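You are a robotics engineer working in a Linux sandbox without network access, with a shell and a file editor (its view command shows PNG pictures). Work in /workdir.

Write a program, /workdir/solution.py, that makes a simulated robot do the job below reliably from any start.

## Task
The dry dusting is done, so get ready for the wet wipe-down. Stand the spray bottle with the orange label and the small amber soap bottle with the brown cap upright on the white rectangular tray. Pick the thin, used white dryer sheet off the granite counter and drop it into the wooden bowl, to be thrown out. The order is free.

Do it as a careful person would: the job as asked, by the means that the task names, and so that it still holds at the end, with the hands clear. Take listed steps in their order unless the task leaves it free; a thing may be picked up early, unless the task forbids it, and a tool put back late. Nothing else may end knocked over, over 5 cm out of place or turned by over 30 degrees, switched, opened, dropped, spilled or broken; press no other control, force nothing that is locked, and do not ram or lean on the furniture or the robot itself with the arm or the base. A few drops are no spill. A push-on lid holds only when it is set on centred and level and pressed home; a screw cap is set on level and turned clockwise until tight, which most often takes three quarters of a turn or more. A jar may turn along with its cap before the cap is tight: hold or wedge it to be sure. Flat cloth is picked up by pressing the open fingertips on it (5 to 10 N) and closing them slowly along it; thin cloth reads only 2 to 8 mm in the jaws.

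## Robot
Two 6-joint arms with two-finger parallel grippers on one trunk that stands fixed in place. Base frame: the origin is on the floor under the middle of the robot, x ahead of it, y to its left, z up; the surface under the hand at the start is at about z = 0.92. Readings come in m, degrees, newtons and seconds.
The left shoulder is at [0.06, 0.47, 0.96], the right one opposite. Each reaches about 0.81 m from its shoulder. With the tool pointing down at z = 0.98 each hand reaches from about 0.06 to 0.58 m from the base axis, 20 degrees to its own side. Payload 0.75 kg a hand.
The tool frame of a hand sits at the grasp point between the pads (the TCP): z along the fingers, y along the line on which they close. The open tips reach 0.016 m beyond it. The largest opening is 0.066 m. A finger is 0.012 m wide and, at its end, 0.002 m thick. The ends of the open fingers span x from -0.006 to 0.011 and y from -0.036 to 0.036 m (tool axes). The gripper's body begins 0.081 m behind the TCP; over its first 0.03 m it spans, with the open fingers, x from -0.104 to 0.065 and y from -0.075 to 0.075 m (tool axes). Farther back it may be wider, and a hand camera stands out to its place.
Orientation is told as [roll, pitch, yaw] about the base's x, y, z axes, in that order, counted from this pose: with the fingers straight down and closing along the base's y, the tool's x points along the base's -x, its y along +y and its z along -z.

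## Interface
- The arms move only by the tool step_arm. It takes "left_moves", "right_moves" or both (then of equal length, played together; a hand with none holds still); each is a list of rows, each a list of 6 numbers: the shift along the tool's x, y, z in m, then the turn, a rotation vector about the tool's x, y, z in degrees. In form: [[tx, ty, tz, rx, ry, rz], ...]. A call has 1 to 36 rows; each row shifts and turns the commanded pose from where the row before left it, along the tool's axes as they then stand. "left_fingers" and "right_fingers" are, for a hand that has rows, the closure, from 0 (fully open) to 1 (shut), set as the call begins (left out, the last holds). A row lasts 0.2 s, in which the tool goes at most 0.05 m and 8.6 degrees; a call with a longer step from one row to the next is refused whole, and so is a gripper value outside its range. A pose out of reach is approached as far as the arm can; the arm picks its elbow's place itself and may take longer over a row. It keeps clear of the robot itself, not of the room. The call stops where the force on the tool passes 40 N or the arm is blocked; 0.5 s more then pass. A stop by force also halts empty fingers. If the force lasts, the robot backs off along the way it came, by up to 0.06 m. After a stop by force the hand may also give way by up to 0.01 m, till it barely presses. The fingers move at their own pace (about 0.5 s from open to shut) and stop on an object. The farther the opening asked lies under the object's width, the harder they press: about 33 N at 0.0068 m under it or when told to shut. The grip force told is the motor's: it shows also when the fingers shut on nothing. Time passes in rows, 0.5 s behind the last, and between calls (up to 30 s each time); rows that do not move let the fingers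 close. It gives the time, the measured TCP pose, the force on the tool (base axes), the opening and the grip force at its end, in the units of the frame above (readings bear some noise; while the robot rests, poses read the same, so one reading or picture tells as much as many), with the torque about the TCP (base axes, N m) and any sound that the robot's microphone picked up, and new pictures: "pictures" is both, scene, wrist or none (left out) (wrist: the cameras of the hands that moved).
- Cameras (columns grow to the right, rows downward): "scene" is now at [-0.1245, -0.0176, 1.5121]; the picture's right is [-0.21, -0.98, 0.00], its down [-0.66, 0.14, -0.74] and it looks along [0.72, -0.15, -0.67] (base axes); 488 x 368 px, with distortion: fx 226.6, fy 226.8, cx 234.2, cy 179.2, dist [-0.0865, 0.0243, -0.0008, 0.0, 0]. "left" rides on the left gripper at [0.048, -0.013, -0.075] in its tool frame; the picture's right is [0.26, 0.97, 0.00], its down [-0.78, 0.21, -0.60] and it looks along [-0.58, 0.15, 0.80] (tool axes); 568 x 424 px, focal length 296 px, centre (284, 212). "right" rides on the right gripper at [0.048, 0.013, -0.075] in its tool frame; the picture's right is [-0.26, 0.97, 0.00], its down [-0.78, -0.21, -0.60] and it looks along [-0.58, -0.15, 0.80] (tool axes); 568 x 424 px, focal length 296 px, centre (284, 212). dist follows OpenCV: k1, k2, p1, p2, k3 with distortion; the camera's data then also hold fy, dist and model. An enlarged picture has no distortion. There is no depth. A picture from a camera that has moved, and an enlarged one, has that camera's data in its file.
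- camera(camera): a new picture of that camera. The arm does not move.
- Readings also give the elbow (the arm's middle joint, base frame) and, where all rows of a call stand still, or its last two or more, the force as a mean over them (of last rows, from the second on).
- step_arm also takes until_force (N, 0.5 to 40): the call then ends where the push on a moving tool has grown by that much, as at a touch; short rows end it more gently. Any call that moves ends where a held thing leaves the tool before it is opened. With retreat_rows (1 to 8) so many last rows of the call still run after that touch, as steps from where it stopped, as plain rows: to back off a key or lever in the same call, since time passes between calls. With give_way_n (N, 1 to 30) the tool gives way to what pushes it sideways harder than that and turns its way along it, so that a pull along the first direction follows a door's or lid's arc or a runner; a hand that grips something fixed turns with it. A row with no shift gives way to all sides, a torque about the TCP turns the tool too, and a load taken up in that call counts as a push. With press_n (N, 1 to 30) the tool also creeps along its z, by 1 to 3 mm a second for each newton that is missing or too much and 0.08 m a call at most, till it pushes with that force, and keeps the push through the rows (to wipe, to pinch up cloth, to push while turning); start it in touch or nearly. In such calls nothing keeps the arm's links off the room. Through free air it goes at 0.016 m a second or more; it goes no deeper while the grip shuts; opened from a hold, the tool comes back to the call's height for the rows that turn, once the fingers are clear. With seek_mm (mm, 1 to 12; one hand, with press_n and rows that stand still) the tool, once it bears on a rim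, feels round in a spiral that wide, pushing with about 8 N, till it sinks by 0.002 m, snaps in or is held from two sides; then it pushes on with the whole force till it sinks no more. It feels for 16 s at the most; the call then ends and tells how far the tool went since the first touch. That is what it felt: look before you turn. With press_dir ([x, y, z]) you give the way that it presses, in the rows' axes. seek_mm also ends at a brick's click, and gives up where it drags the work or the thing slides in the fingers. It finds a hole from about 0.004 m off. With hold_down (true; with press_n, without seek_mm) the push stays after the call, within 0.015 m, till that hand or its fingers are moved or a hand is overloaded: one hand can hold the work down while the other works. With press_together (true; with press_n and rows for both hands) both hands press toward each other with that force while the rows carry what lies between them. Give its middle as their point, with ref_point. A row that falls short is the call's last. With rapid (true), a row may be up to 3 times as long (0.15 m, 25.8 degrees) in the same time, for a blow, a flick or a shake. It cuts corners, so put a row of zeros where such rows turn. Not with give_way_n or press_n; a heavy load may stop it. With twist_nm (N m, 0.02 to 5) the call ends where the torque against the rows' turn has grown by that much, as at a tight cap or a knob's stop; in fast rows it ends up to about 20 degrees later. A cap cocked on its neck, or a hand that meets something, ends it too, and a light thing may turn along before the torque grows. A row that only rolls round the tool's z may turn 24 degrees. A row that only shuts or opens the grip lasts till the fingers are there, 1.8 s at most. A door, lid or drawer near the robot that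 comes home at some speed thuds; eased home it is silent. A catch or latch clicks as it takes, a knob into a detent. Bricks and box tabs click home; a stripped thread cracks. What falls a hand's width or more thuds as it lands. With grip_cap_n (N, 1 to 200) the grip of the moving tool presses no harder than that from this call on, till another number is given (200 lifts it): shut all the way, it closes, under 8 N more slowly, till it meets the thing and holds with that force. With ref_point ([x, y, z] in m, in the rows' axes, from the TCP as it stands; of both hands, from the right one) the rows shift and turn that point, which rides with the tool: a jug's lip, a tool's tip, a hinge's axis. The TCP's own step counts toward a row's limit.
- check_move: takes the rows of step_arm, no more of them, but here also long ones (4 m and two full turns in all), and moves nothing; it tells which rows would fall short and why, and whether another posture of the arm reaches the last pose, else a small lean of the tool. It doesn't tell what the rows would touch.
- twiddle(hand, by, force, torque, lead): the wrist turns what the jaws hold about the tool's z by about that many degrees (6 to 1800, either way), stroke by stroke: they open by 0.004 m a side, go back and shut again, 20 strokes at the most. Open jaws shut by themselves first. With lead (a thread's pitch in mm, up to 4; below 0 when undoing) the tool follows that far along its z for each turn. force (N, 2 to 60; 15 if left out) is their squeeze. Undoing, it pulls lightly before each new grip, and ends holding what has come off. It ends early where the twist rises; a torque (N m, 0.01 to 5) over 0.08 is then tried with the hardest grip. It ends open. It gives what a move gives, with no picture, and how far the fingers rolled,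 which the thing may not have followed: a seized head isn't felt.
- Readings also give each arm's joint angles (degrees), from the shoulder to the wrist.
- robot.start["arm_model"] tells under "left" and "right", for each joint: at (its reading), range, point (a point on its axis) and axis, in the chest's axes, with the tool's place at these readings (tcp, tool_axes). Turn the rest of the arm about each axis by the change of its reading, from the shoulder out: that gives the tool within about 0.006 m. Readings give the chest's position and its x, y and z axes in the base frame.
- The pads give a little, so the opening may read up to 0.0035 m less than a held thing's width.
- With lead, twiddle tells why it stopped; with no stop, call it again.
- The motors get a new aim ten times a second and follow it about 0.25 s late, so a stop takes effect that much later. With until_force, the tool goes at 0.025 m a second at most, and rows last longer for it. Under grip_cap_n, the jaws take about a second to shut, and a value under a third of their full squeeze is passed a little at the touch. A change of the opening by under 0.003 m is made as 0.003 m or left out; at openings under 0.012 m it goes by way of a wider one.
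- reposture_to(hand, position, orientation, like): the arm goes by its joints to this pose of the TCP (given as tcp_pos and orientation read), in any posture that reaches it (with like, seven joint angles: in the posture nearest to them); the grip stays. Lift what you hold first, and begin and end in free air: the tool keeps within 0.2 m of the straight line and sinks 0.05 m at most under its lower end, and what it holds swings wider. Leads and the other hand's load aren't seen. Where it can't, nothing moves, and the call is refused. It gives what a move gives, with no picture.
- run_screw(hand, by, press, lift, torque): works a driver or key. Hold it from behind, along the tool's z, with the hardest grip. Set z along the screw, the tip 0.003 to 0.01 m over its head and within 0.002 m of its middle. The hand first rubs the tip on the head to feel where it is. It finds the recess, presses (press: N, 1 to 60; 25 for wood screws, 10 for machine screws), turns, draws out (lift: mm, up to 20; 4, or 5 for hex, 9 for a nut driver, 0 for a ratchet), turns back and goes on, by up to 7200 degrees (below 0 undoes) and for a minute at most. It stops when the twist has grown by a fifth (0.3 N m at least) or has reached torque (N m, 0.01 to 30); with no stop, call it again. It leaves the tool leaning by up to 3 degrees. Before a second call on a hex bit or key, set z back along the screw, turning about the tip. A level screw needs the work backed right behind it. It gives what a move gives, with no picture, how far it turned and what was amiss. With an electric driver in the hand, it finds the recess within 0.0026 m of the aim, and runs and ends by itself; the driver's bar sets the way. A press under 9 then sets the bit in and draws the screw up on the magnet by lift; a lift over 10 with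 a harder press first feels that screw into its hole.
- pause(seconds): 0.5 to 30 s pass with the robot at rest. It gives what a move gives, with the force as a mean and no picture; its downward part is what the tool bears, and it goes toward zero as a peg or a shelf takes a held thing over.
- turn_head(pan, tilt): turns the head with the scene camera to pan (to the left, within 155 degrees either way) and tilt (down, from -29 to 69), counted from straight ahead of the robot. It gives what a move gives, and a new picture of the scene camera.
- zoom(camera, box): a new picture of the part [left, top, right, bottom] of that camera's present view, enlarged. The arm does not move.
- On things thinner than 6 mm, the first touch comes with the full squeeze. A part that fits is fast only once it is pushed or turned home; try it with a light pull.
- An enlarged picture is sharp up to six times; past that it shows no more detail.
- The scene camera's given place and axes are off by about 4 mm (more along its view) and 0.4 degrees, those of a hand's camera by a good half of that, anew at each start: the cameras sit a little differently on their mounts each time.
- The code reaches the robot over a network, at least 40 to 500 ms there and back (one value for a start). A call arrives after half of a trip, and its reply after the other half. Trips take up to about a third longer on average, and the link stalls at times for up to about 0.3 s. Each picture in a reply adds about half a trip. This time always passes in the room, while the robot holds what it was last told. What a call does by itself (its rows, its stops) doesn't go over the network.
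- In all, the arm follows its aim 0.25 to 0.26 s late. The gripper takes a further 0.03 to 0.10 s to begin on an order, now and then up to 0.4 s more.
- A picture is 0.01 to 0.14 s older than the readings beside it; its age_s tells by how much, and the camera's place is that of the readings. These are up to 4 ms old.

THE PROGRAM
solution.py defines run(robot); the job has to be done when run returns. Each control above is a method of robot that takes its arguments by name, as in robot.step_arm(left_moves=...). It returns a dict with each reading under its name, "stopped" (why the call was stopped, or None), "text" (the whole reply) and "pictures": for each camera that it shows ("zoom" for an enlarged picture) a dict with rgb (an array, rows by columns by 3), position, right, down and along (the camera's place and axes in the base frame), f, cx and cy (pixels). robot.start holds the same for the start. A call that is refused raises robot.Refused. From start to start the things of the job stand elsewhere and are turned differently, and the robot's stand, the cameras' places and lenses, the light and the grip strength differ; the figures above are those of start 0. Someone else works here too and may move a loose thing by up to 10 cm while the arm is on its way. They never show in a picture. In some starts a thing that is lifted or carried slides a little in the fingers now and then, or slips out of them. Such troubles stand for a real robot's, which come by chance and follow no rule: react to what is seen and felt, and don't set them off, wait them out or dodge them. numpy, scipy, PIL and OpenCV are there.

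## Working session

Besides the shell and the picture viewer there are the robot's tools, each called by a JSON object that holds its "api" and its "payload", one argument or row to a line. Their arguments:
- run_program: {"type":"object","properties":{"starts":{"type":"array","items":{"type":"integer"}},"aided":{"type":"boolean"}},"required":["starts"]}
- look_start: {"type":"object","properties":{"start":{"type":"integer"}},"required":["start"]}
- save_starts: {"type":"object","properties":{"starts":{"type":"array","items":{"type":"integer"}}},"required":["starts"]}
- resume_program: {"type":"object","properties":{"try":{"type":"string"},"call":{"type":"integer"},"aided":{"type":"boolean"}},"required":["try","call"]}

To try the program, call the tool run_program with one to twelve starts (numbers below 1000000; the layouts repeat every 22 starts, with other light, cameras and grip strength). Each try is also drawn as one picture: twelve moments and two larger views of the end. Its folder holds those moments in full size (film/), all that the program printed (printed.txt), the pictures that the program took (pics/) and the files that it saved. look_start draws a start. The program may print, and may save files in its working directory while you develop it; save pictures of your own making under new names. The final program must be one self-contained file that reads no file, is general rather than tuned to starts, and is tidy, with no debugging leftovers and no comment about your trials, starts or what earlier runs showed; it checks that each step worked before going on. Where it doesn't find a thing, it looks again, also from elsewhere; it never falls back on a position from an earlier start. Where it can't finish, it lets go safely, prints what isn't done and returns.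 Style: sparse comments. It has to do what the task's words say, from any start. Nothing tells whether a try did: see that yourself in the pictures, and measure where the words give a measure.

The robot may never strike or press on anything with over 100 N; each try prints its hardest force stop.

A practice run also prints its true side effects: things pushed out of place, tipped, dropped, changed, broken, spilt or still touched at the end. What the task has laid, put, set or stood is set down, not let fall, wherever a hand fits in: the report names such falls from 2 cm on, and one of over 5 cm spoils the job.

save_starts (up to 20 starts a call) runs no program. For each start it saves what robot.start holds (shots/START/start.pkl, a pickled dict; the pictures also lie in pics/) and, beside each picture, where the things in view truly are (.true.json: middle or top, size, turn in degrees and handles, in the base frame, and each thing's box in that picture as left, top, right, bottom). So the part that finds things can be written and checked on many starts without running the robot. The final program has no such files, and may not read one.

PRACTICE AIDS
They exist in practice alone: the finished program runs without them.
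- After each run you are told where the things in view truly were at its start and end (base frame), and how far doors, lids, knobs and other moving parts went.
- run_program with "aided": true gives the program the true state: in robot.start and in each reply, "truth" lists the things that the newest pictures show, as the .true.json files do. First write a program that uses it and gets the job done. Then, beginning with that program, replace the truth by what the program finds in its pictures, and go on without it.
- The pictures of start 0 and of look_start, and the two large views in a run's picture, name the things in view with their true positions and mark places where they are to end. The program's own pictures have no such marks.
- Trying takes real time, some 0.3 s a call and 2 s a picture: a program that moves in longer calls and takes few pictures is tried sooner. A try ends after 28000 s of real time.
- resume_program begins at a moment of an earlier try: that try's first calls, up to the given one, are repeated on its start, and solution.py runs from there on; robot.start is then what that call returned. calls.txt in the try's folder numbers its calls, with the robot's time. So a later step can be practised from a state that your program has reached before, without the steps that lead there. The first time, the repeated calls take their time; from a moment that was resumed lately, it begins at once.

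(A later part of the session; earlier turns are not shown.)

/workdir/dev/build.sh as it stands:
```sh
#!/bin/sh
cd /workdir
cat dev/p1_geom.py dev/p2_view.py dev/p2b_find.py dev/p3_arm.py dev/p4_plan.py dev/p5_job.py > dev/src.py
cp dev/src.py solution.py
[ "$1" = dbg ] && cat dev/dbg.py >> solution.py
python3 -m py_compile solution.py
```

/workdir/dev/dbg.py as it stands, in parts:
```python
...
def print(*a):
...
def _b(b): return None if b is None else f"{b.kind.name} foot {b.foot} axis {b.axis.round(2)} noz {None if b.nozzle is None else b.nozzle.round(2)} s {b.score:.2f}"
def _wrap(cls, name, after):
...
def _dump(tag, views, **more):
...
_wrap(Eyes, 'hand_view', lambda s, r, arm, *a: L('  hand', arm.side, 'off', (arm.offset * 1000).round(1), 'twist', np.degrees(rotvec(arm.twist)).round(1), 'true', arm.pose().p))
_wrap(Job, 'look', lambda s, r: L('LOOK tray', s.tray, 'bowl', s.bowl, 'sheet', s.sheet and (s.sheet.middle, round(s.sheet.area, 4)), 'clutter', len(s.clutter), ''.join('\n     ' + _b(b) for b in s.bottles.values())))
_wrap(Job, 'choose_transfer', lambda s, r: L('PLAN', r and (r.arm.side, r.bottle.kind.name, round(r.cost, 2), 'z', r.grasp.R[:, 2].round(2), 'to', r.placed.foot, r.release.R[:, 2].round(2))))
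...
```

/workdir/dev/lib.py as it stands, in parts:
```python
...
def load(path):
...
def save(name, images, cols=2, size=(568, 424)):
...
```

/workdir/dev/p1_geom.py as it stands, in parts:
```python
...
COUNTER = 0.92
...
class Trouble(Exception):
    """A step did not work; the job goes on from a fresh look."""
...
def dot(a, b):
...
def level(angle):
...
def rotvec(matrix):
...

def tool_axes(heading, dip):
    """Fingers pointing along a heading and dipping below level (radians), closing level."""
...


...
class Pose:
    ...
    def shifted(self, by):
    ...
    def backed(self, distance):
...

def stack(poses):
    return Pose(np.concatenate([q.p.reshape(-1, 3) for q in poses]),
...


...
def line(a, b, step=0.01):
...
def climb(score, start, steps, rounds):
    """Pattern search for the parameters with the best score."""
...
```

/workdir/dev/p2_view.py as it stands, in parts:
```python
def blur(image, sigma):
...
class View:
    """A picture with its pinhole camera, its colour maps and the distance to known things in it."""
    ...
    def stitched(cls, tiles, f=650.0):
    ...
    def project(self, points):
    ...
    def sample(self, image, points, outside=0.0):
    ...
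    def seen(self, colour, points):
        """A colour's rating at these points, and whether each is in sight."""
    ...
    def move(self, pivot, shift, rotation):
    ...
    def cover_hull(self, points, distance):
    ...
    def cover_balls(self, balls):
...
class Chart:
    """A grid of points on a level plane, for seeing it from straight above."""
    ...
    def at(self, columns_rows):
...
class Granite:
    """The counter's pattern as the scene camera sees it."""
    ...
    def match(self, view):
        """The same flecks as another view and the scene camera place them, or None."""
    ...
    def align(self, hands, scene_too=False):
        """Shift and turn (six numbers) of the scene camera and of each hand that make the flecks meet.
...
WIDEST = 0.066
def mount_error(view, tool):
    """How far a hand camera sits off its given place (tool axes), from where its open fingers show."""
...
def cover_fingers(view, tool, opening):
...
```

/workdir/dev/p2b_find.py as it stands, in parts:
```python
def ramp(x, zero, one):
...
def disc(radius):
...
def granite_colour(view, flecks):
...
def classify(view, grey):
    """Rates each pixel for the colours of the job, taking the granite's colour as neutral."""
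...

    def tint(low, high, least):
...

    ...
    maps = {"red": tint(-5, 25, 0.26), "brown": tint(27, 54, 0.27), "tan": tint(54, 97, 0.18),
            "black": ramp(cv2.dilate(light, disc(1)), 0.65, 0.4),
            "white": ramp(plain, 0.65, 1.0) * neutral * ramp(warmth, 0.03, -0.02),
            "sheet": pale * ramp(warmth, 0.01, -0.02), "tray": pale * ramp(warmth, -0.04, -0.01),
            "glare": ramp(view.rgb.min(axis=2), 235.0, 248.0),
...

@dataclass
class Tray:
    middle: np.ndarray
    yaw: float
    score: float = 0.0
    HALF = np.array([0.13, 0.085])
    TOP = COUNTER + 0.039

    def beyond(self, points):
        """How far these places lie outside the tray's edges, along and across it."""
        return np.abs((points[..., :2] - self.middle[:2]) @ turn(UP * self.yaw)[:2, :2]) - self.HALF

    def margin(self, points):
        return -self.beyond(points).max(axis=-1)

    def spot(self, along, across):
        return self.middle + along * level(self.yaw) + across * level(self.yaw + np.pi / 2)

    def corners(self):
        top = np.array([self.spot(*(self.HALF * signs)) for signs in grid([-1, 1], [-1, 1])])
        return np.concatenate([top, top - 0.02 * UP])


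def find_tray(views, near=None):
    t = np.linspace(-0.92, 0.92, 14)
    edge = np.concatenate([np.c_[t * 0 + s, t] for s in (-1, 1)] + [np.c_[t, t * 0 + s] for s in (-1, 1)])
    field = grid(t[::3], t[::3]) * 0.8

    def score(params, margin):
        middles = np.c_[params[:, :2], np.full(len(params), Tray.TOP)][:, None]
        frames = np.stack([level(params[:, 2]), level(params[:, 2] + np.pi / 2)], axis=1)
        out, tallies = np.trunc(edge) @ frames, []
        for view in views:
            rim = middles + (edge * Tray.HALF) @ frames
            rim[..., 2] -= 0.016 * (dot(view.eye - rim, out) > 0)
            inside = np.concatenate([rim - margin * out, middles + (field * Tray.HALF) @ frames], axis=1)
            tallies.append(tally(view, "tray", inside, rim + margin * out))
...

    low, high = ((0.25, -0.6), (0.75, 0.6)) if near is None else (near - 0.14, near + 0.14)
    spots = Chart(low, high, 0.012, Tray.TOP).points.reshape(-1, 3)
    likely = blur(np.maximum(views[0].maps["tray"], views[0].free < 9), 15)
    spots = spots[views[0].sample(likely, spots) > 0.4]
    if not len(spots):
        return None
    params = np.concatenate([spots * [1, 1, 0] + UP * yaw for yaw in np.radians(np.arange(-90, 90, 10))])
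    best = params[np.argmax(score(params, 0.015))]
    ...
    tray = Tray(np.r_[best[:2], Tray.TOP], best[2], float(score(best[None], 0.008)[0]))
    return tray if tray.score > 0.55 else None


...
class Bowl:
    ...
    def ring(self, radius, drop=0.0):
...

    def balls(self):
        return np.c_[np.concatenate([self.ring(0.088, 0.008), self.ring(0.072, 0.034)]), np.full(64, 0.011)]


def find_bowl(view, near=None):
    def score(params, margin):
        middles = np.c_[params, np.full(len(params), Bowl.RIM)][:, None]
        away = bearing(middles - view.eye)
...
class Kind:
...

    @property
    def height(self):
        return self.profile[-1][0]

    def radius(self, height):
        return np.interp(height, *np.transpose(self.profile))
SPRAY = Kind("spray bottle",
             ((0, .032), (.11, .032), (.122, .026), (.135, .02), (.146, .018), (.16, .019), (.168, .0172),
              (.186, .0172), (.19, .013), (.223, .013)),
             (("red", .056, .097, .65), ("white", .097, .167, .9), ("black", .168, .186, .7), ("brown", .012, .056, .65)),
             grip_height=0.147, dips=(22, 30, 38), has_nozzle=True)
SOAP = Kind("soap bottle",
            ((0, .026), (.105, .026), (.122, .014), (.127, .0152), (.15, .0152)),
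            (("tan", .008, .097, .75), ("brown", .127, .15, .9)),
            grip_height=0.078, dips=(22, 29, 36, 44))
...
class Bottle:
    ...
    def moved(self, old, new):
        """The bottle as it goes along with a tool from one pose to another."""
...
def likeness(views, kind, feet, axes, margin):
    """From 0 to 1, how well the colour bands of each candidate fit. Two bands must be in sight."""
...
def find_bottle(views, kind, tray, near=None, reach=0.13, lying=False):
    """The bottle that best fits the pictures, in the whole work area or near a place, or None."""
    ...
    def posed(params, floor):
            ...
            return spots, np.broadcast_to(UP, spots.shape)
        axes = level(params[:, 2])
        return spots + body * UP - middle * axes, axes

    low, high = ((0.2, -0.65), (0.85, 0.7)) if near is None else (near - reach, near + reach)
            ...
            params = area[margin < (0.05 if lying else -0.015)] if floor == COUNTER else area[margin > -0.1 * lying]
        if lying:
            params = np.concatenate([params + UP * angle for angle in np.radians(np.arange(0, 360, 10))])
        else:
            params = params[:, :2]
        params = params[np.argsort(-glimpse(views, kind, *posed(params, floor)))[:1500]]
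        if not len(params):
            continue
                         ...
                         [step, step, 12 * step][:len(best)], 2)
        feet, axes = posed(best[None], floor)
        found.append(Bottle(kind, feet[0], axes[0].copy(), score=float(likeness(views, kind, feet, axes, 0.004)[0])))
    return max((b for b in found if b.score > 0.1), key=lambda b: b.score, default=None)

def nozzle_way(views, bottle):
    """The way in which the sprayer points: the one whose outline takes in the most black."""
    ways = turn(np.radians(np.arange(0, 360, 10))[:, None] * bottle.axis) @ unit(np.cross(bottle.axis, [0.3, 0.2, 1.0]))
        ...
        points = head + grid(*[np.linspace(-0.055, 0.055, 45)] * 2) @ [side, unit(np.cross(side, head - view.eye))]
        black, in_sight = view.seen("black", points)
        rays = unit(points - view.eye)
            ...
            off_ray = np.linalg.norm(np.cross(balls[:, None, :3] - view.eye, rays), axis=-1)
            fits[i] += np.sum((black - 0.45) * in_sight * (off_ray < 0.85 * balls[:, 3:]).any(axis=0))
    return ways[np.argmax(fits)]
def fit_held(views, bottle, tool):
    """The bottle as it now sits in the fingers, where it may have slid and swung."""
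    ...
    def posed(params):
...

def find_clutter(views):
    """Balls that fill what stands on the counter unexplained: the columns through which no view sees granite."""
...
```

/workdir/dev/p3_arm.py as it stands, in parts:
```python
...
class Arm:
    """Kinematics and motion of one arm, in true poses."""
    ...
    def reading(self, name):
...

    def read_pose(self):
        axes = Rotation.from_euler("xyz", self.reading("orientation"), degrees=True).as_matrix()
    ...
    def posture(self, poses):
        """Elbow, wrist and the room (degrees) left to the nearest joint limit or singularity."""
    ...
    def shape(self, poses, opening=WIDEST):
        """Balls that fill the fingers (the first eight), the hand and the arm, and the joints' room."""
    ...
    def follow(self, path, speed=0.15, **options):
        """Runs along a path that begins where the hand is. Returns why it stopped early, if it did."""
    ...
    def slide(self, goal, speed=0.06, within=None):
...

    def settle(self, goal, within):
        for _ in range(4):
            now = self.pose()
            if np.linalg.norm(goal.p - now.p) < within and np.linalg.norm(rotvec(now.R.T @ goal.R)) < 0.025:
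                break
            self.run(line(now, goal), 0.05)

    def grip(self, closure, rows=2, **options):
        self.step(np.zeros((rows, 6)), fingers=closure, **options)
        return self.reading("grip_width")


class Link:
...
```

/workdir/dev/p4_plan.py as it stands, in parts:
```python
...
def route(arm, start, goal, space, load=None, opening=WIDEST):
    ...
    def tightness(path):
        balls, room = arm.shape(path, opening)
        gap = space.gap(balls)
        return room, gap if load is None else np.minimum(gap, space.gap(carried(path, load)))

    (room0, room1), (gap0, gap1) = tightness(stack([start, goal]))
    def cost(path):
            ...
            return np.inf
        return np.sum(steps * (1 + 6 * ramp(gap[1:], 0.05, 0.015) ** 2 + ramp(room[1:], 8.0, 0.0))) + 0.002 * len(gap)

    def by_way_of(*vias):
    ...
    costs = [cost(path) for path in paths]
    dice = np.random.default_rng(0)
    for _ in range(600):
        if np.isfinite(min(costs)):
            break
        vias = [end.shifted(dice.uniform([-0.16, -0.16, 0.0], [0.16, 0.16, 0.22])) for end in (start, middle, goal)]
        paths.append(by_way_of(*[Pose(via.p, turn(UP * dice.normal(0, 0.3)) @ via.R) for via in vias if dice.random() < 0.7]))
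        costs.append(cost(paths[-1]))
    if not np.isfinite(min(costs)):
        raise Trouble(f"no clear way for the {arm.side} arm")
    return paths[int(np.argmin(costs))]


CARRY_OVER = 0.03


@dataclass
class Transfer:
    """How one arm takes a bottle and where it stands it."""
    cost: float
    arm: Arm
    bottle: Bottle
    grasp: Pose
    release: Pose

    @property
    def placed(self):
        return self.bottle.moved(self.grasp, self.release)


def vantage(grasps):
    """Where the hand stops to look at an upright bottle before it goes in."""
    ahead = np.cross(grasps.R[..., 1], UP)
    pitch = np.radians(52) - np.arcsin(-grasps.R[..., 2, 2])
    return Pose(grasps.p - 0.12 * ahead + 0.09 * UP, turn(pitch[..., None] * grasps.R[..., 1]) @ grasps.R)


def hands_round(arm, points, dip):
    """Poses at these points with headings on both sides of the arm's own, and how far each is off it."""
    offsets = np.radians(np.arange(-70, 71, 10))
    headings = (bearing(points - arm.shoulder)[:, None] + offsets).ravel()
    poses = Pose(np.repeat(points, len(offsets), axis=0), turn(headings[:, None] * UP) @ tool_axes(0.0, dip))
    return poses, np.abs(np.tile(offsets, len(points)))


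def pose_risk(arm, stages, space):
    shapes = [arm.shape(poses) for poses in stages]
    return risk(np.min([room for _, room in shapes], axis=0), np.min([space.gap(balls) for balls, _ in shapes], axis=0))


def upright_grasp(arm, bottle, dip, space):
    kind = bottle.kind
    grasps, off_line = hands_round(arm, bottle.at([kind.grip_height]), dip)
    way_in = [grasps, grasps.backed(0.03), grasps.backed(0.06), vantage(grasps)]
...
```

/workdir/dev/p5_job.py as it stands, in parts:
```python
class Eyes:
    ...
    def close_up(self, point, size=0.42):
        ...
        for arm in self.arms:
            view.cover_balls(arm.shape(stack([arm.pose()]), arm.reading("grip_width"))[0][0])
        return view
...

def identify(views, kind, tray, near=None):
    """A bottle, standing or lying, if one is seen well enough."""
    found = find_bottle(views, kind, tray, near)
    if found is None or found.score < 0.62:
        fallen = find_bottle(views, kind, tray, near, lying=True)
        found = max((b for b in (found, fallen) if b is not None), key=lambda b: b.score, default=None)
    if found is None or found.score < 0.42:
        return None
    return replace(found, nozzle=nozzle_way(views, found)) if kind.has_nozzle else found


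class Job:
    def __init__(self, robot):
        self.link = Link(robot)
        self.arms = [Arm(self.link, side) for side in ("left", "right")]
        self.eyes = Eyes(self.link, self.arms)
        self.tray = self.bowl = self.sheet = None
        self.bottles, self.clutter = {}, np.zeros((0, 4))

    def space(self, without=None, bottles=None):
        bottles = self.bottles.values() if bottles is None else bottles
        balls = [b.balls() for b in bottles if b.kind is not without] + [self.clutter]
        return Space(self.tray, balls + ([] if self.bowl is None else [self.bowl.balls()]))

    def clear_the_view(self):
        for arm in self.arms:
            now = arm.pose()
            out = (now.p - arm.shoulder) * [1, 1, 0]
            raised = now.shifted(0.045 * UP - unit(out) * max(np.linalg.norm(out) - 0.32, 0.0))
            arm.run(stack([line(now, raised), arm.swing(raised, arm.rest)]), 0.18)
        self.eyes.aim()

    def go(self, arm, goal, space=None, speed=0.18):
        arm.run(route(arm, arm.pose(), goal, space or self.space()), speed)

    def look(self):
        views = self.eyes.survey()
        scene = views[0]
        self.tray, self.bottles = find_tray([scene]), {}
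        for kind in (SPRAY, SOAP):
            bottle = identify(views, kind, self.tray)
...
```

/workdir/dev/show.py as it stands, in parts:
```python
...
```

View /workdir/runs/006_start0/film.png

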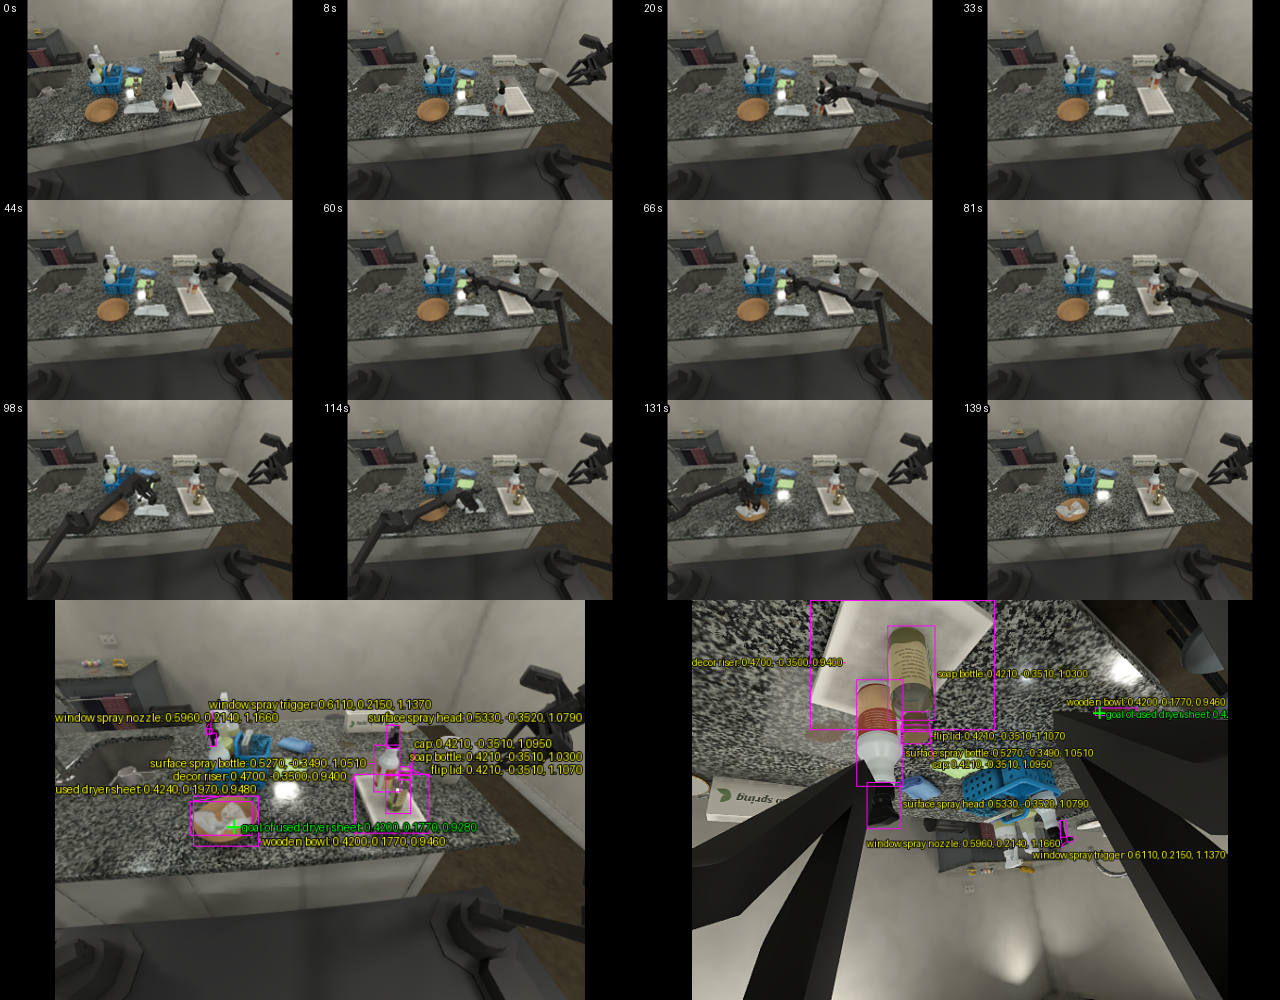

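```bash
cd /workdir/dev && python3 show.py a 006_start0 86 97 100 103 && cat > t14.py <<'EOF'
from lib import *
views, d = load('/workdir/runs/006_start0/v115_survey.pkl')
sc = views[0]; c = sc.project(np.array([0.42, 0.18, 0.95])).astype(int)
crop = lambda im: np.ascontiguousarray(im[c[1]-110:c[1]+110, c[0]-150:c[0]+150])
save('b', [crop(sc.rgb), crop(sc.maps['sheet']), crop(sc.maps['white']), views[1].rgb])
EOF
python3 t14.py
```

```text
(no output)
```

View /workdir/pics/a.png

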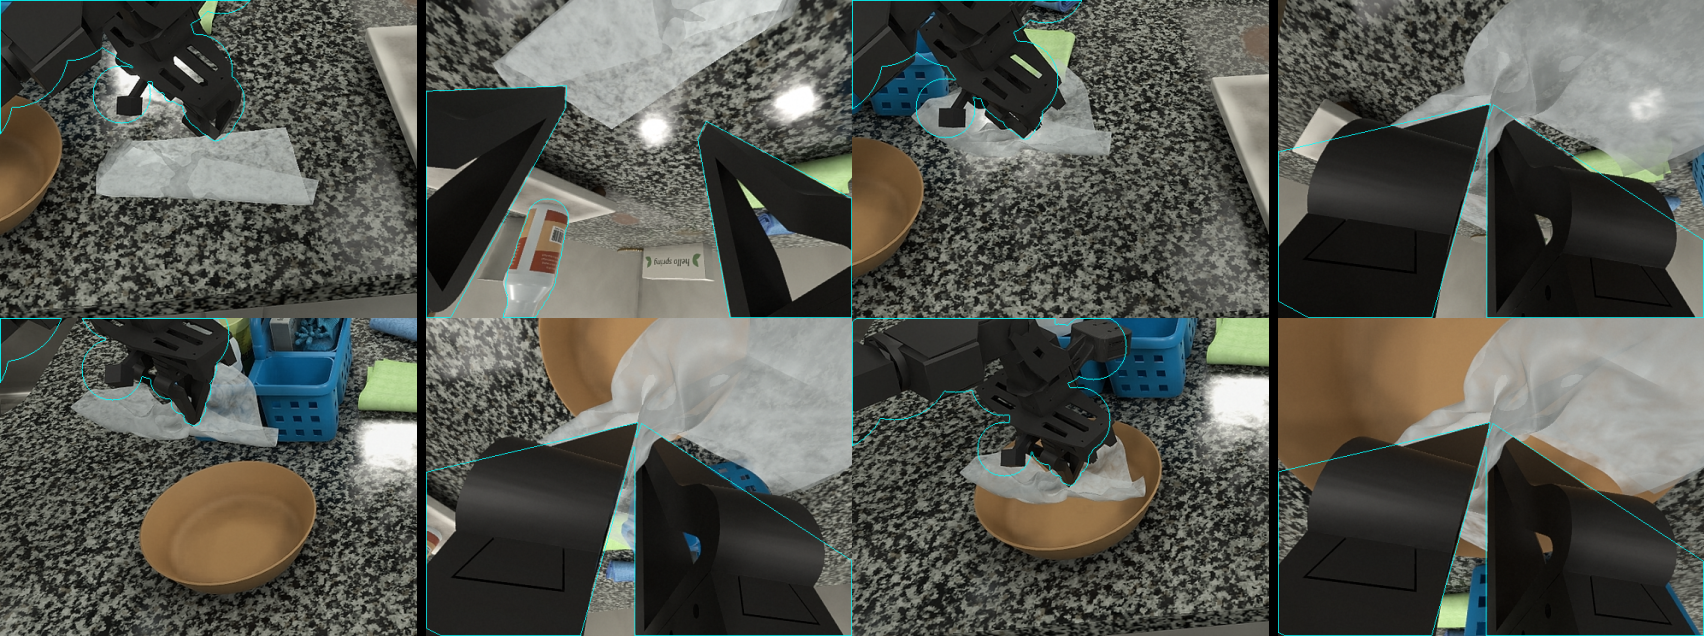

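View /workdir/pics/b.png

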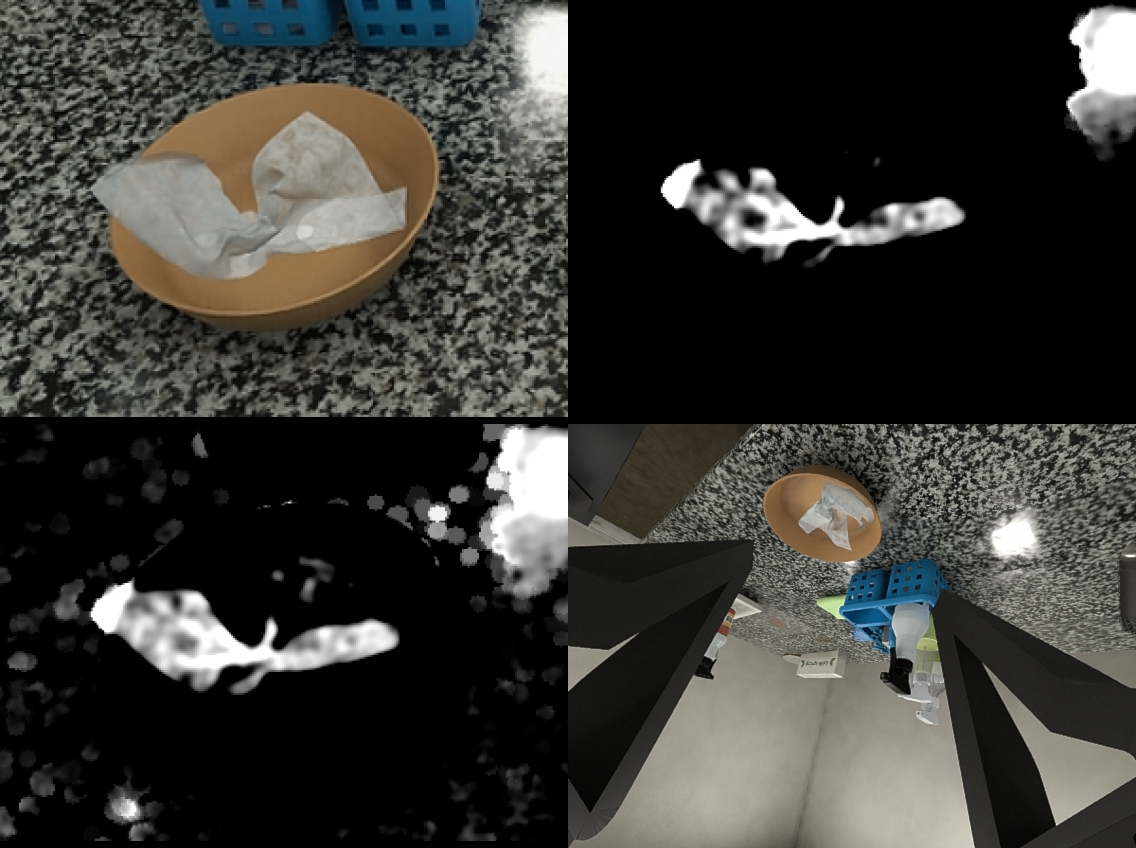

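```bash
cd /workdir/dev && cat > t14.py <<'EOF'
from lib import *
views, d = load('/workdir/runs/006_start0/v115_survey.pkl')
sc = views[0]; c = sc.project(np.array([0.42, 0.18, 0.95])).astype(int)
def feats(v):
    rgb = blur(v.rgb.astype(np.float32), 0.9) / v.grey; light = rgb.mean(axis=2)
    a, b = ((rgb[..., i] - rgb[..., i + 1]) / (light + 0.05) for i in (0, 1))
    return light, np.hypot(a, b), cv2.morphologyEx(light, cv2.MORPH_OPEN, disc(4)), a + b
L, S, P, W = feats(sc)
crop = lambda im: np.ascontiguousarray(im[c[1]-110:c[1]+110, c[0]-150:c[0]+150])
for name, (x, y) in dict(wing=(310,170), left=(180,210), bowl=(380,130), bowl2=(250,295), outer=(250,322), dark=(230,180)).items():
    x, y = int(x/1.893), int(y/1.893); print(name, [round(float(crop(m)[y, x]), 2) for m in (L, S, P, W)])
v2, d = load('/workdir/runs/006_start0/v097_sight.pkl'); v3, d = load('/workdir/runs/006_start0/v100_sight.pkl')
save('b', [crop(S), crop(P/2), v2[0].maps['white'], v2[1].maps['white'], v3[0].maps['white'], v3[1].maps['white']], cols=3, size=(426,318))
EOF
python3 t14.py
```

```text
wing [1.98, 0.05, 1.89, 0.01]
left [1.86, 0.04, 1.86, -0.0]
bowl [1.17, 0.48, 1.17, 0.68]
bowl2 [1.4, 0.44, 1.4, 0.62]
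outer [0.66, 0.4, 0.66, 0.56]
dark [1.35, 0.43, 1.32, 0.6]
```

View /workdir/pics/b.png

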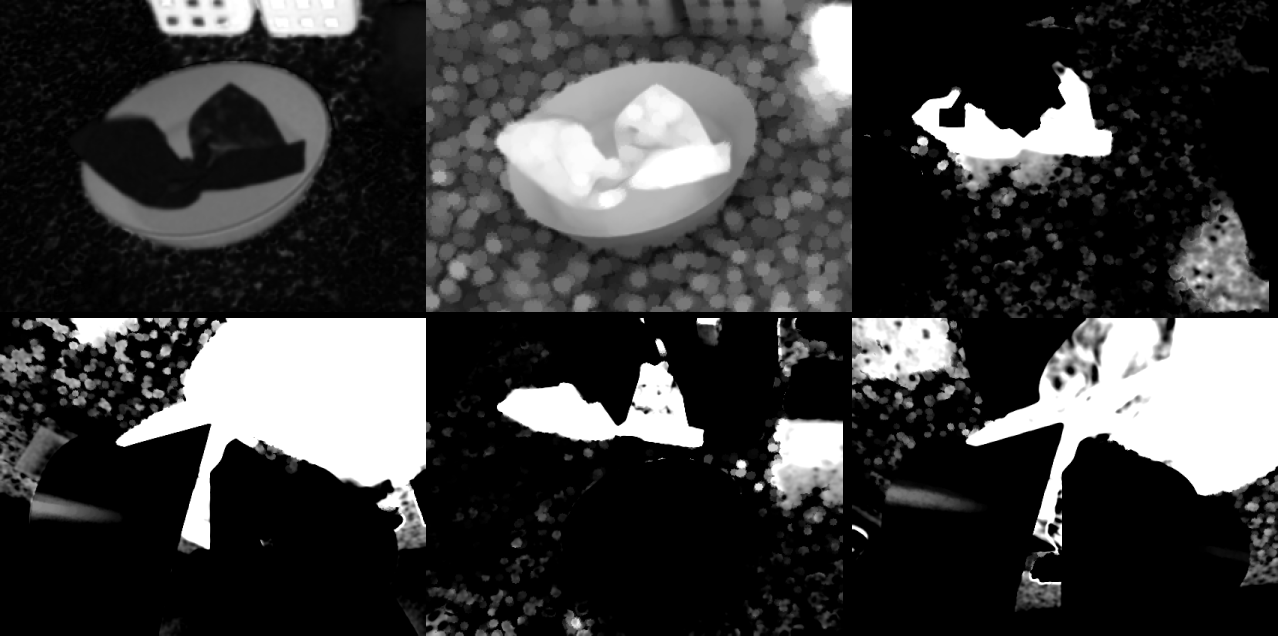

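```bash
cd /workdir/dev && cat > t15.py <<'EOF'
from lib import *
ims=[]
for s in (1,18):
    d=pickle.load(open(f'../runs/004_start{s}/data.pkl','rb')); T=d['truth']
    sc=View.stitched(d['tiles']); G=Granite(sc); mount={}; hands=[]
    for name,side,pic,p,R in d['wrist']:
        if name=='survey':
            v=View(pic); mount[side]=mount_error(v,Pose(p,R)); v.eye=v.eye+R@mount[side]; hands.append((v,p,G.match(v)))
    fx=G.align(hands,True); sc.move(sc.eye,fx[0,:3],turn(fx[0,3:])); G=Granite(sc)
    m=(np.abs(G.points[:,1])<0.5)&(G.points[:,0]>0.32)&(G.points[:,0]<0.8)
    classify(sc,granite_colour(sc,G.points[m])); views=[sc]
    for name,side,pic,p,R in d['wrist']:
        if name!='survey': continue
        v=View(pic); v.eye=v.eye+R@mount[side]; cover_fingers(v,Pose(p,R),WIDEST); mt=G.match(v); g=granite_colour(v,mt[0]); f=G.align([(v,p,mt)])[1]; v.move(p,f[:3],turn(f[3:])); classify(v,g); views.append(v)
    sp=find_bottle(views,SPRAY,find_tray(views[:1])); print(sp.foot,[np.degrees(bearing(nozzle_way([v],sp))).round() for v in views])
    for v in views:
        head=sp.at(0.195); side=unit(np.cross(head-v.eye,UP)); up=unit(np.cross(side,head-v.eye))
        pts=(head+grid(*[np.linspace(-.07,.07,200)]*2)@[-up,side]).reshape(200,200,3)
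        a=v.sample(v.rgb,pts); k=np.uint8(v.sample(v.maps['black'],pts)*255); k=np.dstack([k]*3)
        balls=replace(sp,nozzle=np.array([1.,0,0])).balls(); rays=unit(pts.reshape(-1,3)-v.eye)
        m=(np.linalg.norm(np.cross(balls[:,None,:3]-v.eye,rays),axis=-1)<0.85*balls[:,3:]).any(axis=0).reshape(200,200)
        cs,_=cv2.findContours(np.uint8(m),cv2.RETR_LIST,cv2.CHAIN_APPROX_NONE); a=a.copy(); cv2.drawContours(a,cs,-1,(0,255,0),1); cv2.drawContours(k,cs,-1,(0,255,0),1)
        ims+=[a,k]
save('a',ims,cols=6,size=(240,240))
EOF
python3 t15.py
```

```text
[0.3425 0.0315 0.92  ] [np.float64(-176.0), np.float64(-6.0), np.float64(124.0)]
[ 0.3885 -0.2285  0.92  ] [np.float64(-6.0), np.float64(124.0), np.float64(174.0)]
```

View /workdir/pics/a.png

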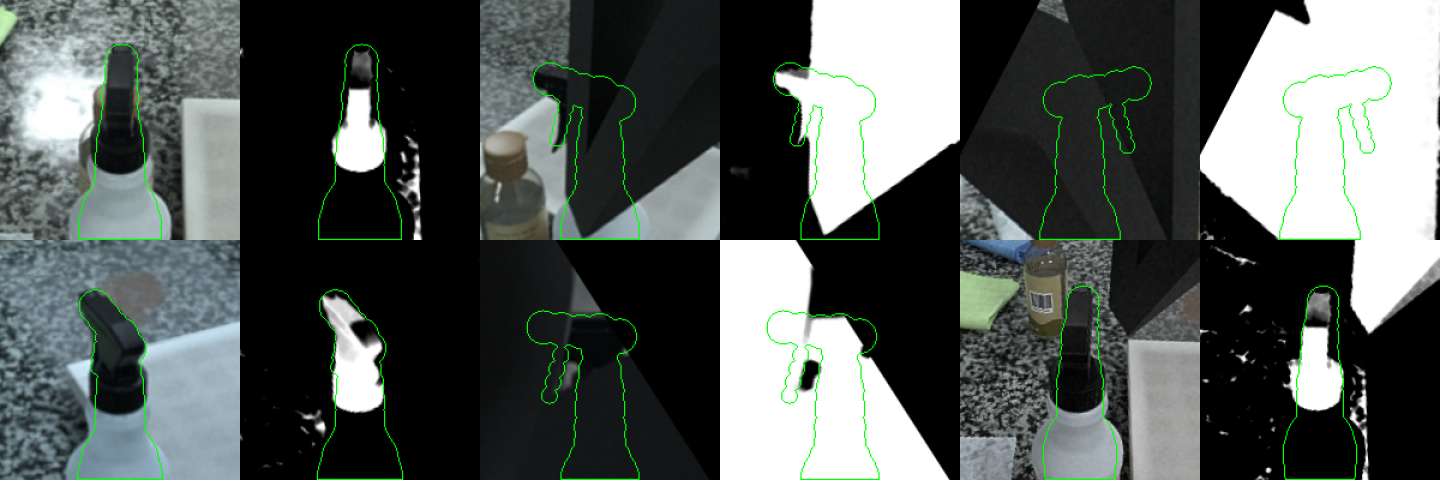

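```bash
cd /workdir/dev && python3 - <<'EOF'
s = open('p2b_find.py').read()
s = s.replace('''            "black": ramp(cv2.dilate(light, disc(1)), 0.65, 0.4),
''', '''            "black": ramp(cv2.dilate(light, disc(1)), 0.65, 0.4),
            "dark": ramp(cv2.morphologyEx(light, cv2.MORPH_CLOSE, disc(4)), 1.05, 0.75) * ramp(strength, 0.25, 0.15),
''')
s = s.replace('''"sheet": pale * ramp(warmth, 0.01, -0.02), "tray"''', '''"pale": pale, "sheet": pale * ramp(warmth, 0.01, -0.02), "tray"''')
s = s.replace('''black, in_sight = view.seen("black", points)''', '''dark, in_sight = view.seen("dark", points)''').replace('(black - 0.45)', '(dark - 0.45)').replace('takes in the most black.', 'takes in the most dark.')
open('p2b_find.py', 'w').write(s)
EOF
./build.sh dbg; sed -i "s/maps\['black'\]/maps['dark']/" t15.py; python3 t15.py; cd ..; python3 dev/t11.py | grep -E "tray|near surf"
```

```text
[0.3425 0.0315 0.92  ] [np.float64(4.0), np.float64(-6.0), np.float64(124.0)]
[ 0.3885 -0.2285  0.92  ] [np.float64(4.0), np.float64(124.0), np.float64(4.0)]
     near surface spray bottle right (array([0. , 3.5]), 0.85, np.float64(4.0))
     near surface spray bottle right (array([ -6.5, -10.5]), 0.87, np.float64(14.0))
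   tray [ 5.  -0.5] -0.1 1.0 bowl [0. 2.] 1.0 spray [2.5 1.5] 0.81 -6.0 soap [1.5 1.5] 0.83 1.23
     near surface spray bottle right (array([-3., -4.]), 0.99, np.float64(4.0))
     near surface spray bottle right (array([-5. , -6.5]), 0.97, np.float64(4.0))
   tray [ 1.8 -2.2] -0.3 0.98 bowl [-2. -4.] 1.0 spray [ 0.5 -0.5] 0.76 -6.0 soap [-0.5 -3. ] 0.87 1.06
     near surface spray bottle right (array([ 0., -4.]), 0.57, np.float64(-6.0))
     near surface spray bottle right (array([-6.5, -8. ]), 0.91, np.float64(-6.0))
   tray [  0.3 -10.2] -0.2 0.87 bowl [-1. -6.] 1.0 spray [-1.5 -8.5] 0.71 4.0 soap [-1.  -7.5] 1.03 1.0
     near surface spray bottle right (array([1.5, 6. ]), 1.01, np.float64(4.0))
     near surface spray bottle right (array([1. , 5.5]), 0.95, np.float64(4.0))
   tray [6.3 1.8] 0.7 0.93 bowl [-2.  6.] 1.0 spray [2.  1.5] 0.7 4.0 soap [0. 7.] 0.91 1.22
```

View /workdir/dev/t12.py

```text
     1	# offline planning check on the true layouts
     2	import pickle,time,json
     3	exec(open('dev/src.py').read())
     4	np.set_printoptions(precision=3,suppress=True)
     5	class R: pass
     6	for s in range(22):
     7	    r=R(); r.start=pickle.load(open(f'shots/{s}/start.pkl','rb')); J=Job(r); T={}
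     8	    for t in json.load(open(f'shots/{s}/pics/000_scene.true.json'))['things']+json.load(open(f'shots/{s}/pics/000_left.true.json'))['things']+json.load(open(f'shots/{s}/pics/000_right.true.json'))['things']:
     9	        if 'centre' in t: T.setdefault(t['name'],np.array(t['centre']))
    10	    J.tray=Tray(np.r_[T['decor riser'][:2],Tray.TOP],0.); J.bowl=Bowl(np.r_[T['wooden bowl'][:2],Bowl.RIM])
    11	    J.bottles={SPRAY:Bottle(SPRAY,np.r_[T['surface spray bottle'][:2],COUNTER],UP,np.array([1.,0,0])),SOAP:Bottle(SOAP,np.r_[T['soap bottle'][:2],COUNTER],UP)}
    12	    c=grid(np.arange(-.13,.13,.02),np.arange(-.11,.11,.02),np.arange(0,.25,.02))+J.tray.middle+[.251,.507,-.03]; J.clutter=np.c_[c,np.full(len(c),.014)]
    13	    o=f'{s}:'; t=time.time()
    14	    for k in range(2):
    15	        p=J.choose_transfer()
    16	        if p is None: o+=' NONE'; break
    17	        a=p.arm; kind=p.bottle.kind
    18	        try:
    19	            r1=route(a,a.rest,vantage(p.grasp),J.space()); r2=route(a,p.grasp.shifted(.069*UP),p.release.shifted(.03*UP),J.space(kind),as_load(p.bottle.balls(),p.grasp),.04)
    20	            J.bottles[kind]=p.placed; r3=route(a,p.release.backed(.1),a.rest,J.space())
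    21	            o+=f' | {kind.name[:4]} {a.side[0]} c{p.cost:.1f} dip{np.degrees(np.arcsin(-p.grasp.R[2,2])):.0f} h{np.degrees(bearing(p.grasp.R[:,2])):.0f}>{np.degrees(bearing(p.release.R[:,2])):.0f} {(p.placed.foot-J.tray.middle)[:2]} up{r2.p[:,2].max()-r2.p[0,2]:.2f}'
    22	        except Trouble as e: o+=f' {e}'; J.bottles[kind]=p.placed
    23	    pts=grid(np.arange(-.045,.045,.003),np.arange(-.1,.1,.003),[0])+T['used dryer sheet']; q=plan_pinch(J.arms,Sheet(pts,.018),J.bowl,J.space())
    24	    o+=' | none' if q is None else f' | {q[0].side[0]} dip{np.degrees(np.arcsin(-q[1].R[2,2])):.0f} {(q[1].p-pts.mean(0))[:2]}'
    25	    print(o,round(time.time()-t,1))
    26	print([a.posture(a.rest)[2] for a in J.arms])
    27	
```

```bash
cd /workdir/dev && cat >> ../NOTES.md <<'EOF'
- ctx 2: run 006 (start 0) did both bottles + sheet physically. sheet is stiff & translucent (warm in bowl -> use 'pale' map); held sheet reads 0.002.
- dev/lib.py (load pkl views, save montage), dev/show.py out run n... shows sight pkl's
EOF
python3 - <<'EOF'
s = open('p1_geom.py').read()
s = s.replace('''def tool_axes(''', '''def onto(a, b):
    """The smallest rotation that takes one direction to another."""
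    axis = np.cross(a, b)
    return turn(unit(axis) * np.arctan2(np.linalg.norm(axis), dot(a, b)))


def apart(a, b):
    return np.linalg.norm(a[..., :2] - b[..., :2], axis=-1)


def tool_axes(''')
s = s.replace('''def stack(poses):''', '''TOOL = Pose(np.zeros(3), np.eye(3))


def stack(poses):''')
open('p1_geom.py', 'w').write(s)

s = open('p2b_find.py').read()
s = s.replace('''def find_tray(views, near=None):
''', '''def find_tray(views, known=None):
    """The tray, if it is seen. A known one is kept unless another place near it fits clearly better."""
''')
s = s.replace('''    low, high = ((0.25, -0.6), (0.75, 0.6)) if near is None else (near - 0.14, near + 0.14)
    spots = Chart(low, high, 0.012, Tray.TOP).points.reshape(-1, 3)
    likely = blur(np.maximum(views[0].maps["tray"], views[0].free < 9), 15)
    spots = spots[views[0].sample(likely, spots) > 0.4]
    if not len(spots):
        return None
''', '''    low, high = ((0.25, -0.6), (0.75, 0.6)) if known is None else (known.middle - 0.13, known.middle + 0.13)
    spots = Chart(low, high, 0.012, Tray.TOP).points.reshape(-1, 3)
    likely = blur(np.maximum(views[0].maps["tray"], views[0].free < 9), 15)
    spots = spots[views[0].sample(likely, spots) > 0.4]
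    if not len(spots):
        return known
''')
s = s.replace('''    return tray if tray.score > 0.55 else None
''', '''    needed = 0.5 if known is None else max(0.5, score(np.r_[known.middle[:2], known.yaw][None], 0.008)[0] + 0.15)
    return tray if tray.score > needed else known
''')
s = s.replace('''def find_bowl(view, near=None):
''', '''def find_bowl(view, near=None):
    """The bowl, by the outline of its rim."""
''')
s = s.replace('''    def balls(self):
        return np.c_[np.concatenate([self.ring(0.088, 0.008), self.ring(0.072, 0.034)]), np.full(64, 0.011)]
''', '''    def balls(self):
        return np.c_[np.concatenate([self.ring(0.092, 0.006), self.ring(0.08, 0.03)]), np.full(64, 0.009)]

    def frames(self, points, eye):
        """Whether each point is seen through the bowl's opening."""
        return apart(eye + (points - eye) * (self.RIM - eye[2]) / (points[..., 2:] - eye[2]), self.middle) < self.RADIUS
''')
old = s[s.index("@dataclass\nclass Sheet:"):s.index("def find_clutter")]
new = '''@dataclass
class Sheet:
    """The sheet's points as they show on the counter's level, and which of them are in the bowl."""
    points: np.ndarray
    in_bowl: np.ndarray

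    @property
    def middle(self):
        return np.r_[cv2.minEnclosingCircle(np.float32(self.points[:, :2] * 1000))[0], 0.0] / 1000 + COUNTER * UP

    @property
    def lengthwise(self):
        return np.r_[np.linalg.eigh(np.cov(self.points[:, :2].T))[1][:, 1], 0.0]


def find_sheet(view, bowl, near=None):
    """The largest cool white patch that is neither a known thing nor a lamp's reflection.
    The sheet is thin, so in the bowl it takes on some of the wood's tint."""
    chart = Chart((0.2, -0.6), (0.8, 0.8), 0.003, COUNTER + 0.006)
    in_bowl = np.zeros(chart.points.shape[:2], bool) if bowl is None else bowl.frames(chart.points, view.eye)
    white, in_sight = view.seen("sheet", chart.points)
    white = np.where(in_bowl, view.seen("pale", chart.points)[0], white)
    glare = view.sample(cv2.dilate(view.maps["glare"], disc(6)), chart.points)
    mask = cv2.morphologyEx(np.uint8((white > 0.5) & in_sight), cv2.MORPH_OPEN, disc(2))
    count, labels = cv2.connectedComponents(cv2.dilate(mask, disc(2)))
    sheets = []
    for label in range(1, count):
        patch = (labels == label) & (mask > 0)
        if 0.002 < patch.sum() * chart.cell ** 2 < 0.05 and glare[patch].mean() < 0.3:
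            sheet = Sheet(chart.points[patch], in_bowl[patch])
            if near is None or apart(sheet.middle, near) < 0.16:
                sheets.append(sheet)
    return max(sheets, key=lambda s: len(s.points), default=None)


'''
s = s.replace(old, new)
s = s.replace('''        feet, axes = posed(best[None], floor)
        found.append(Bottle(kind, feet[0], axes[0].copy(), score=float(likeness(views, kind, feet, axes, 0.004)[0])))
''', '''        if lying:
            best = climb(lambda p: likeness(views, kind, *posed(p, floor), 0.003) - np.abs(p[:, 3:]) @ [2.0, 0.2],
                         [*best, 0.0, 0.0], [0.003, 0.003, 0.03, 0.003, 0.04], 2)
        feet, axes = posed(best[None], floor)
        found.append(Bottle(kind, feet[0], axes[0].copy(), score=float(likeness(views, kind, feet, axes, 0.004)[0])))
''')
s = s.replace('''        axes = level(params[:, 2])
        return spots + body * UP - middle * axes, axes
''', '''        rise, slope = params[:, 3:].T[..., None] if params.shape[1] > 3 else (0.0, 0.0)
        axes = unit(level(params[:, 2]) + slope * UP)
        return spots + (body + rise) * UP - middle * axes, axes
''')
open('p2b_find.py', 'w').write(s)

s = open('p3_arm.py').read()
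old = s[s.index("    def settle(self"):s.index("    def grip(self")]
new = '''    def settle(self, goal, within):
        for _ in range(4):
            now = self.pose()
            askew = np.linalg.norm(rotvec(now.R.T @ goal.R)) > 0.045
            if np.linalg.norm(goal.p - now.p) < within and not askew:
                break
            self.run(line(now, goal if askew else Pose(goal.p, now.R)), 0.05)

'''
s = s.replace(old, new)
s = s.replace('''    def grip(self, closure, rows=2, **options):
        self.step(np.zeros((rows, 6)), fingers=closure, **options)
        return self.reading("grip_width")
''', '''    def grip(self, closure, rows=3, **options):
        self.step(np.zeros((rows, 6)), fingers=closure, **options)
        return self.opening
''')
s = s.replace('''    def read_pose(self):''', '''    @property
    def opening(self):
        return self.reading("grip_width")

    def read_pose(self):''')
open('p3_arm.py', 'w').write(s)

s = open('p4_plan.py').read()
s = s.replace('''        gap = space.gap(balls)
        return room, gap if load is None else np.minimum(gap, space.gap(carried(path, load)))
''', '''        if load is None:
            return room, space.gap(balls)
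        held = carried(path, load)
        return room, np.minimum.reduce([space.gap(balls), space.to_things(held), 1.6 * space.to_surfaces(held) + 0.015])
''')
s = s.replace('''        return np.sum(steps * (1 + 6 * ramp(gap[1:], 0.05, 0.015) ** 2 + ramp(room[1:], 8.0, 0.0))) + 0.002 * len(gap)
''', '''        rate = 1 + 6 * ramp(gap, 0.05, 0.015) ** 2 + ramp(room, 8.0, 0.0)
        if load is not None:
            rate += 15 * (path.p[:, 2] - min(start.p[2], goal.p[2]))
        return np.sum(steps * rate[1:]) + 0.002 * len(gap)
''')
old = s[s.index("    dice = np.random"):s.index("    if not np.isfinite(min(costs)):\n        raise")]
new = '''    dice = np.random.default_rng(0)

    def anywhere_near(pose):
        point = pose.p + dice.uniform([-0.16, -0.16, 0.0], [0.16, 0.16, 0.22])
        plain = tool_axes(bearing(point - arm.shoulder), dice.uniform(0.5, 1.5))
        return Pose(point, plain if dice.random() < 0.3 else turn(UP * dice.normal(0, 0.3)) @ pose.R)

    for attempt in range(900):
        if np.isfinite(min(costs)) and (attempt == 0 or attempt > 150):
            break
        paths.append(by_way_of(*[anywhere_near(pose) for pose in (start, middle, goal) if dice.random() < 0.7]))
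        costs.append(cost(paths[-1]))
'''
s = s.replace(old, new)
s = s[:s.index("CARRY_OVER = 0.03")] + '''CARRY_OVER = 0.03
OFF_LINE = np.radians(np.arange(-70, 71, 10))


@dataclass
class Transfer:
    """How one arm takes a bottle and where it stands it."""
    cost: float
    arm: Arm
    bottle: Bottle
    grasp: Pose
    release: Pose

    @property
    def placed(self):
        return self.bottle.moved(self.grasp, self.release)


def vantage(grasps, bottle):
    """Where the hand stops to look at a bottle before it goes in."""
    if not bottle.upright:
        return grasps.backed(0.09)
    ahead = np.cross(grasps.R[..., 1], UP)
    pitch = np.radians(52) - np.arcsin(-grasps.R[..., 2, 2])
    return Pose(grasps.p - 0.12 * ahead + 0.1 * UP, turn(pitch[..., None] * grasps.R[..., 1]) @ grasps.R)


def hands_round(arm, points, dip):
    """Poses at these points with headings on both sides of the arm's own, and how far each is off it."""
    headings = (bearing(points - arm.shoulder)[:, None] + OFF_LINE).ravel()
    poses = Pose(np.repeat(points, len(OFF_LINE), axis=0), turn(headings[:, None] * UP) @ tool_axes(0.0, dip))
    return poses, np.abs(np.tile(OFF_LINE, len(points)))


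def pose_risk(arm, stages, space, opening=WIDEST):
    """The fingertips may come close to the counter or the tray, the rest of the arm may not."""
    shapes = [arm.shape(poses, opening) for poses in stages]
    gaps = [np.minimum.reduce([space.to_things(balls), space.to_surfaces(balls[:, 8:]),
                               5 * space.to_surfaces(balls[:, :8]) + 0.01]) for balls, _ in shapes]
    return risk(np.min([room for _, room in shapes], axis=0), np.min(gaps, axis=0))


def best_grasp(arm, bottle, dip, space):
    """The cheapest grasp with the fingers leaning by an angle toward the bottle's foot."""
    kind, point = bottle.kind, bottle.at(bottle.kind.grip_height)
    if bottle.upright:
        grasps, off_line = hands_round(arm, point[None], dip)
        lift = max(Tray.TOP + CARRY_OVER - bottle.foot[2], CARRY_OVER)
    else:
        ahead = turn(OFF_LINE[:, None] / 2 * bottle.axis) @ unit(bottle.axis * bottle.axis[2] - UP)
        frames = np.stack([ahead, np.cross(bottle.axis, ahead), np.broadcast_to(bottle.axis, ahead.shape)], axis=-1)
        grasps, off_line, lift = Pose(point - 0.002 * ahead, frames @ tool_axes(0.0, dip)), OFF_LINE, 0.06
    way_in = [grasps, grasps.backed(0.03), grasps.backed(0.06), vantage(grasps, bottle)]
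    costs = pose_risk(arm, way_in + [grasps.shifted(lift * UP)], space) + 0.25 * off_line ** 2
    if kind.has_nozzle:
        head = Space(None, [bottle.balls()[-9:]])
        shapes = [arm.shape(poses)[0] for poses in way_in] + [arm.shape(grasps, 2 * kind.radius(kind.grip_height))[0]]
        gap = np.min([head.to_things(balls) for balls in shapes], axis=0)
        costs = costs + np.where(gap > -0.004, 2 * ramp(gap, 0.014, 0.0) ** 2, np.inf)
    best = int(np.argmin(costs))
    return costs[best], grasps[best]


def best_release(arm, held, spots, space):
    """The cheapest way to stand a bottle, given in the tool's axes, on one of the spots (rows of x, y, z, cost)."""
    releases, off_line = hands_round(arm, spots[:, :3], np.arcsin(-held.axis[2]))
    axes = releases.R @ onto(held.axis, releases.R[0, 2])
    releases = Pose(releases.p - axes @ held.foot, axes)
    stages = [releases, releases.shifted(CARRY_OVER * UP), releases.backed(0.05), releases.backed(0.1)]
    beside = space.to_things(carried(releases, held.balls()))
    costs = pose_risk(arm, stages, space) + risk(90.0, beside) + 0.25 * off_line ** 2
    costs = costs + np.repeat(spots[:, 3], len(OFF_LINE))
    best = int(np.argmin(costs))
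    return costs[best], releases[best]


def plan_transfer(arms, bottle, spots, space):
    plans, dips = [], bottle.kind.dips if bottle.upright else (-10, 0, 10, 20, 30)
    for arm in arms:
        for dip in dips:
            cost, grasp = best_grasp(arm, bottle, np.radians(dip), space)
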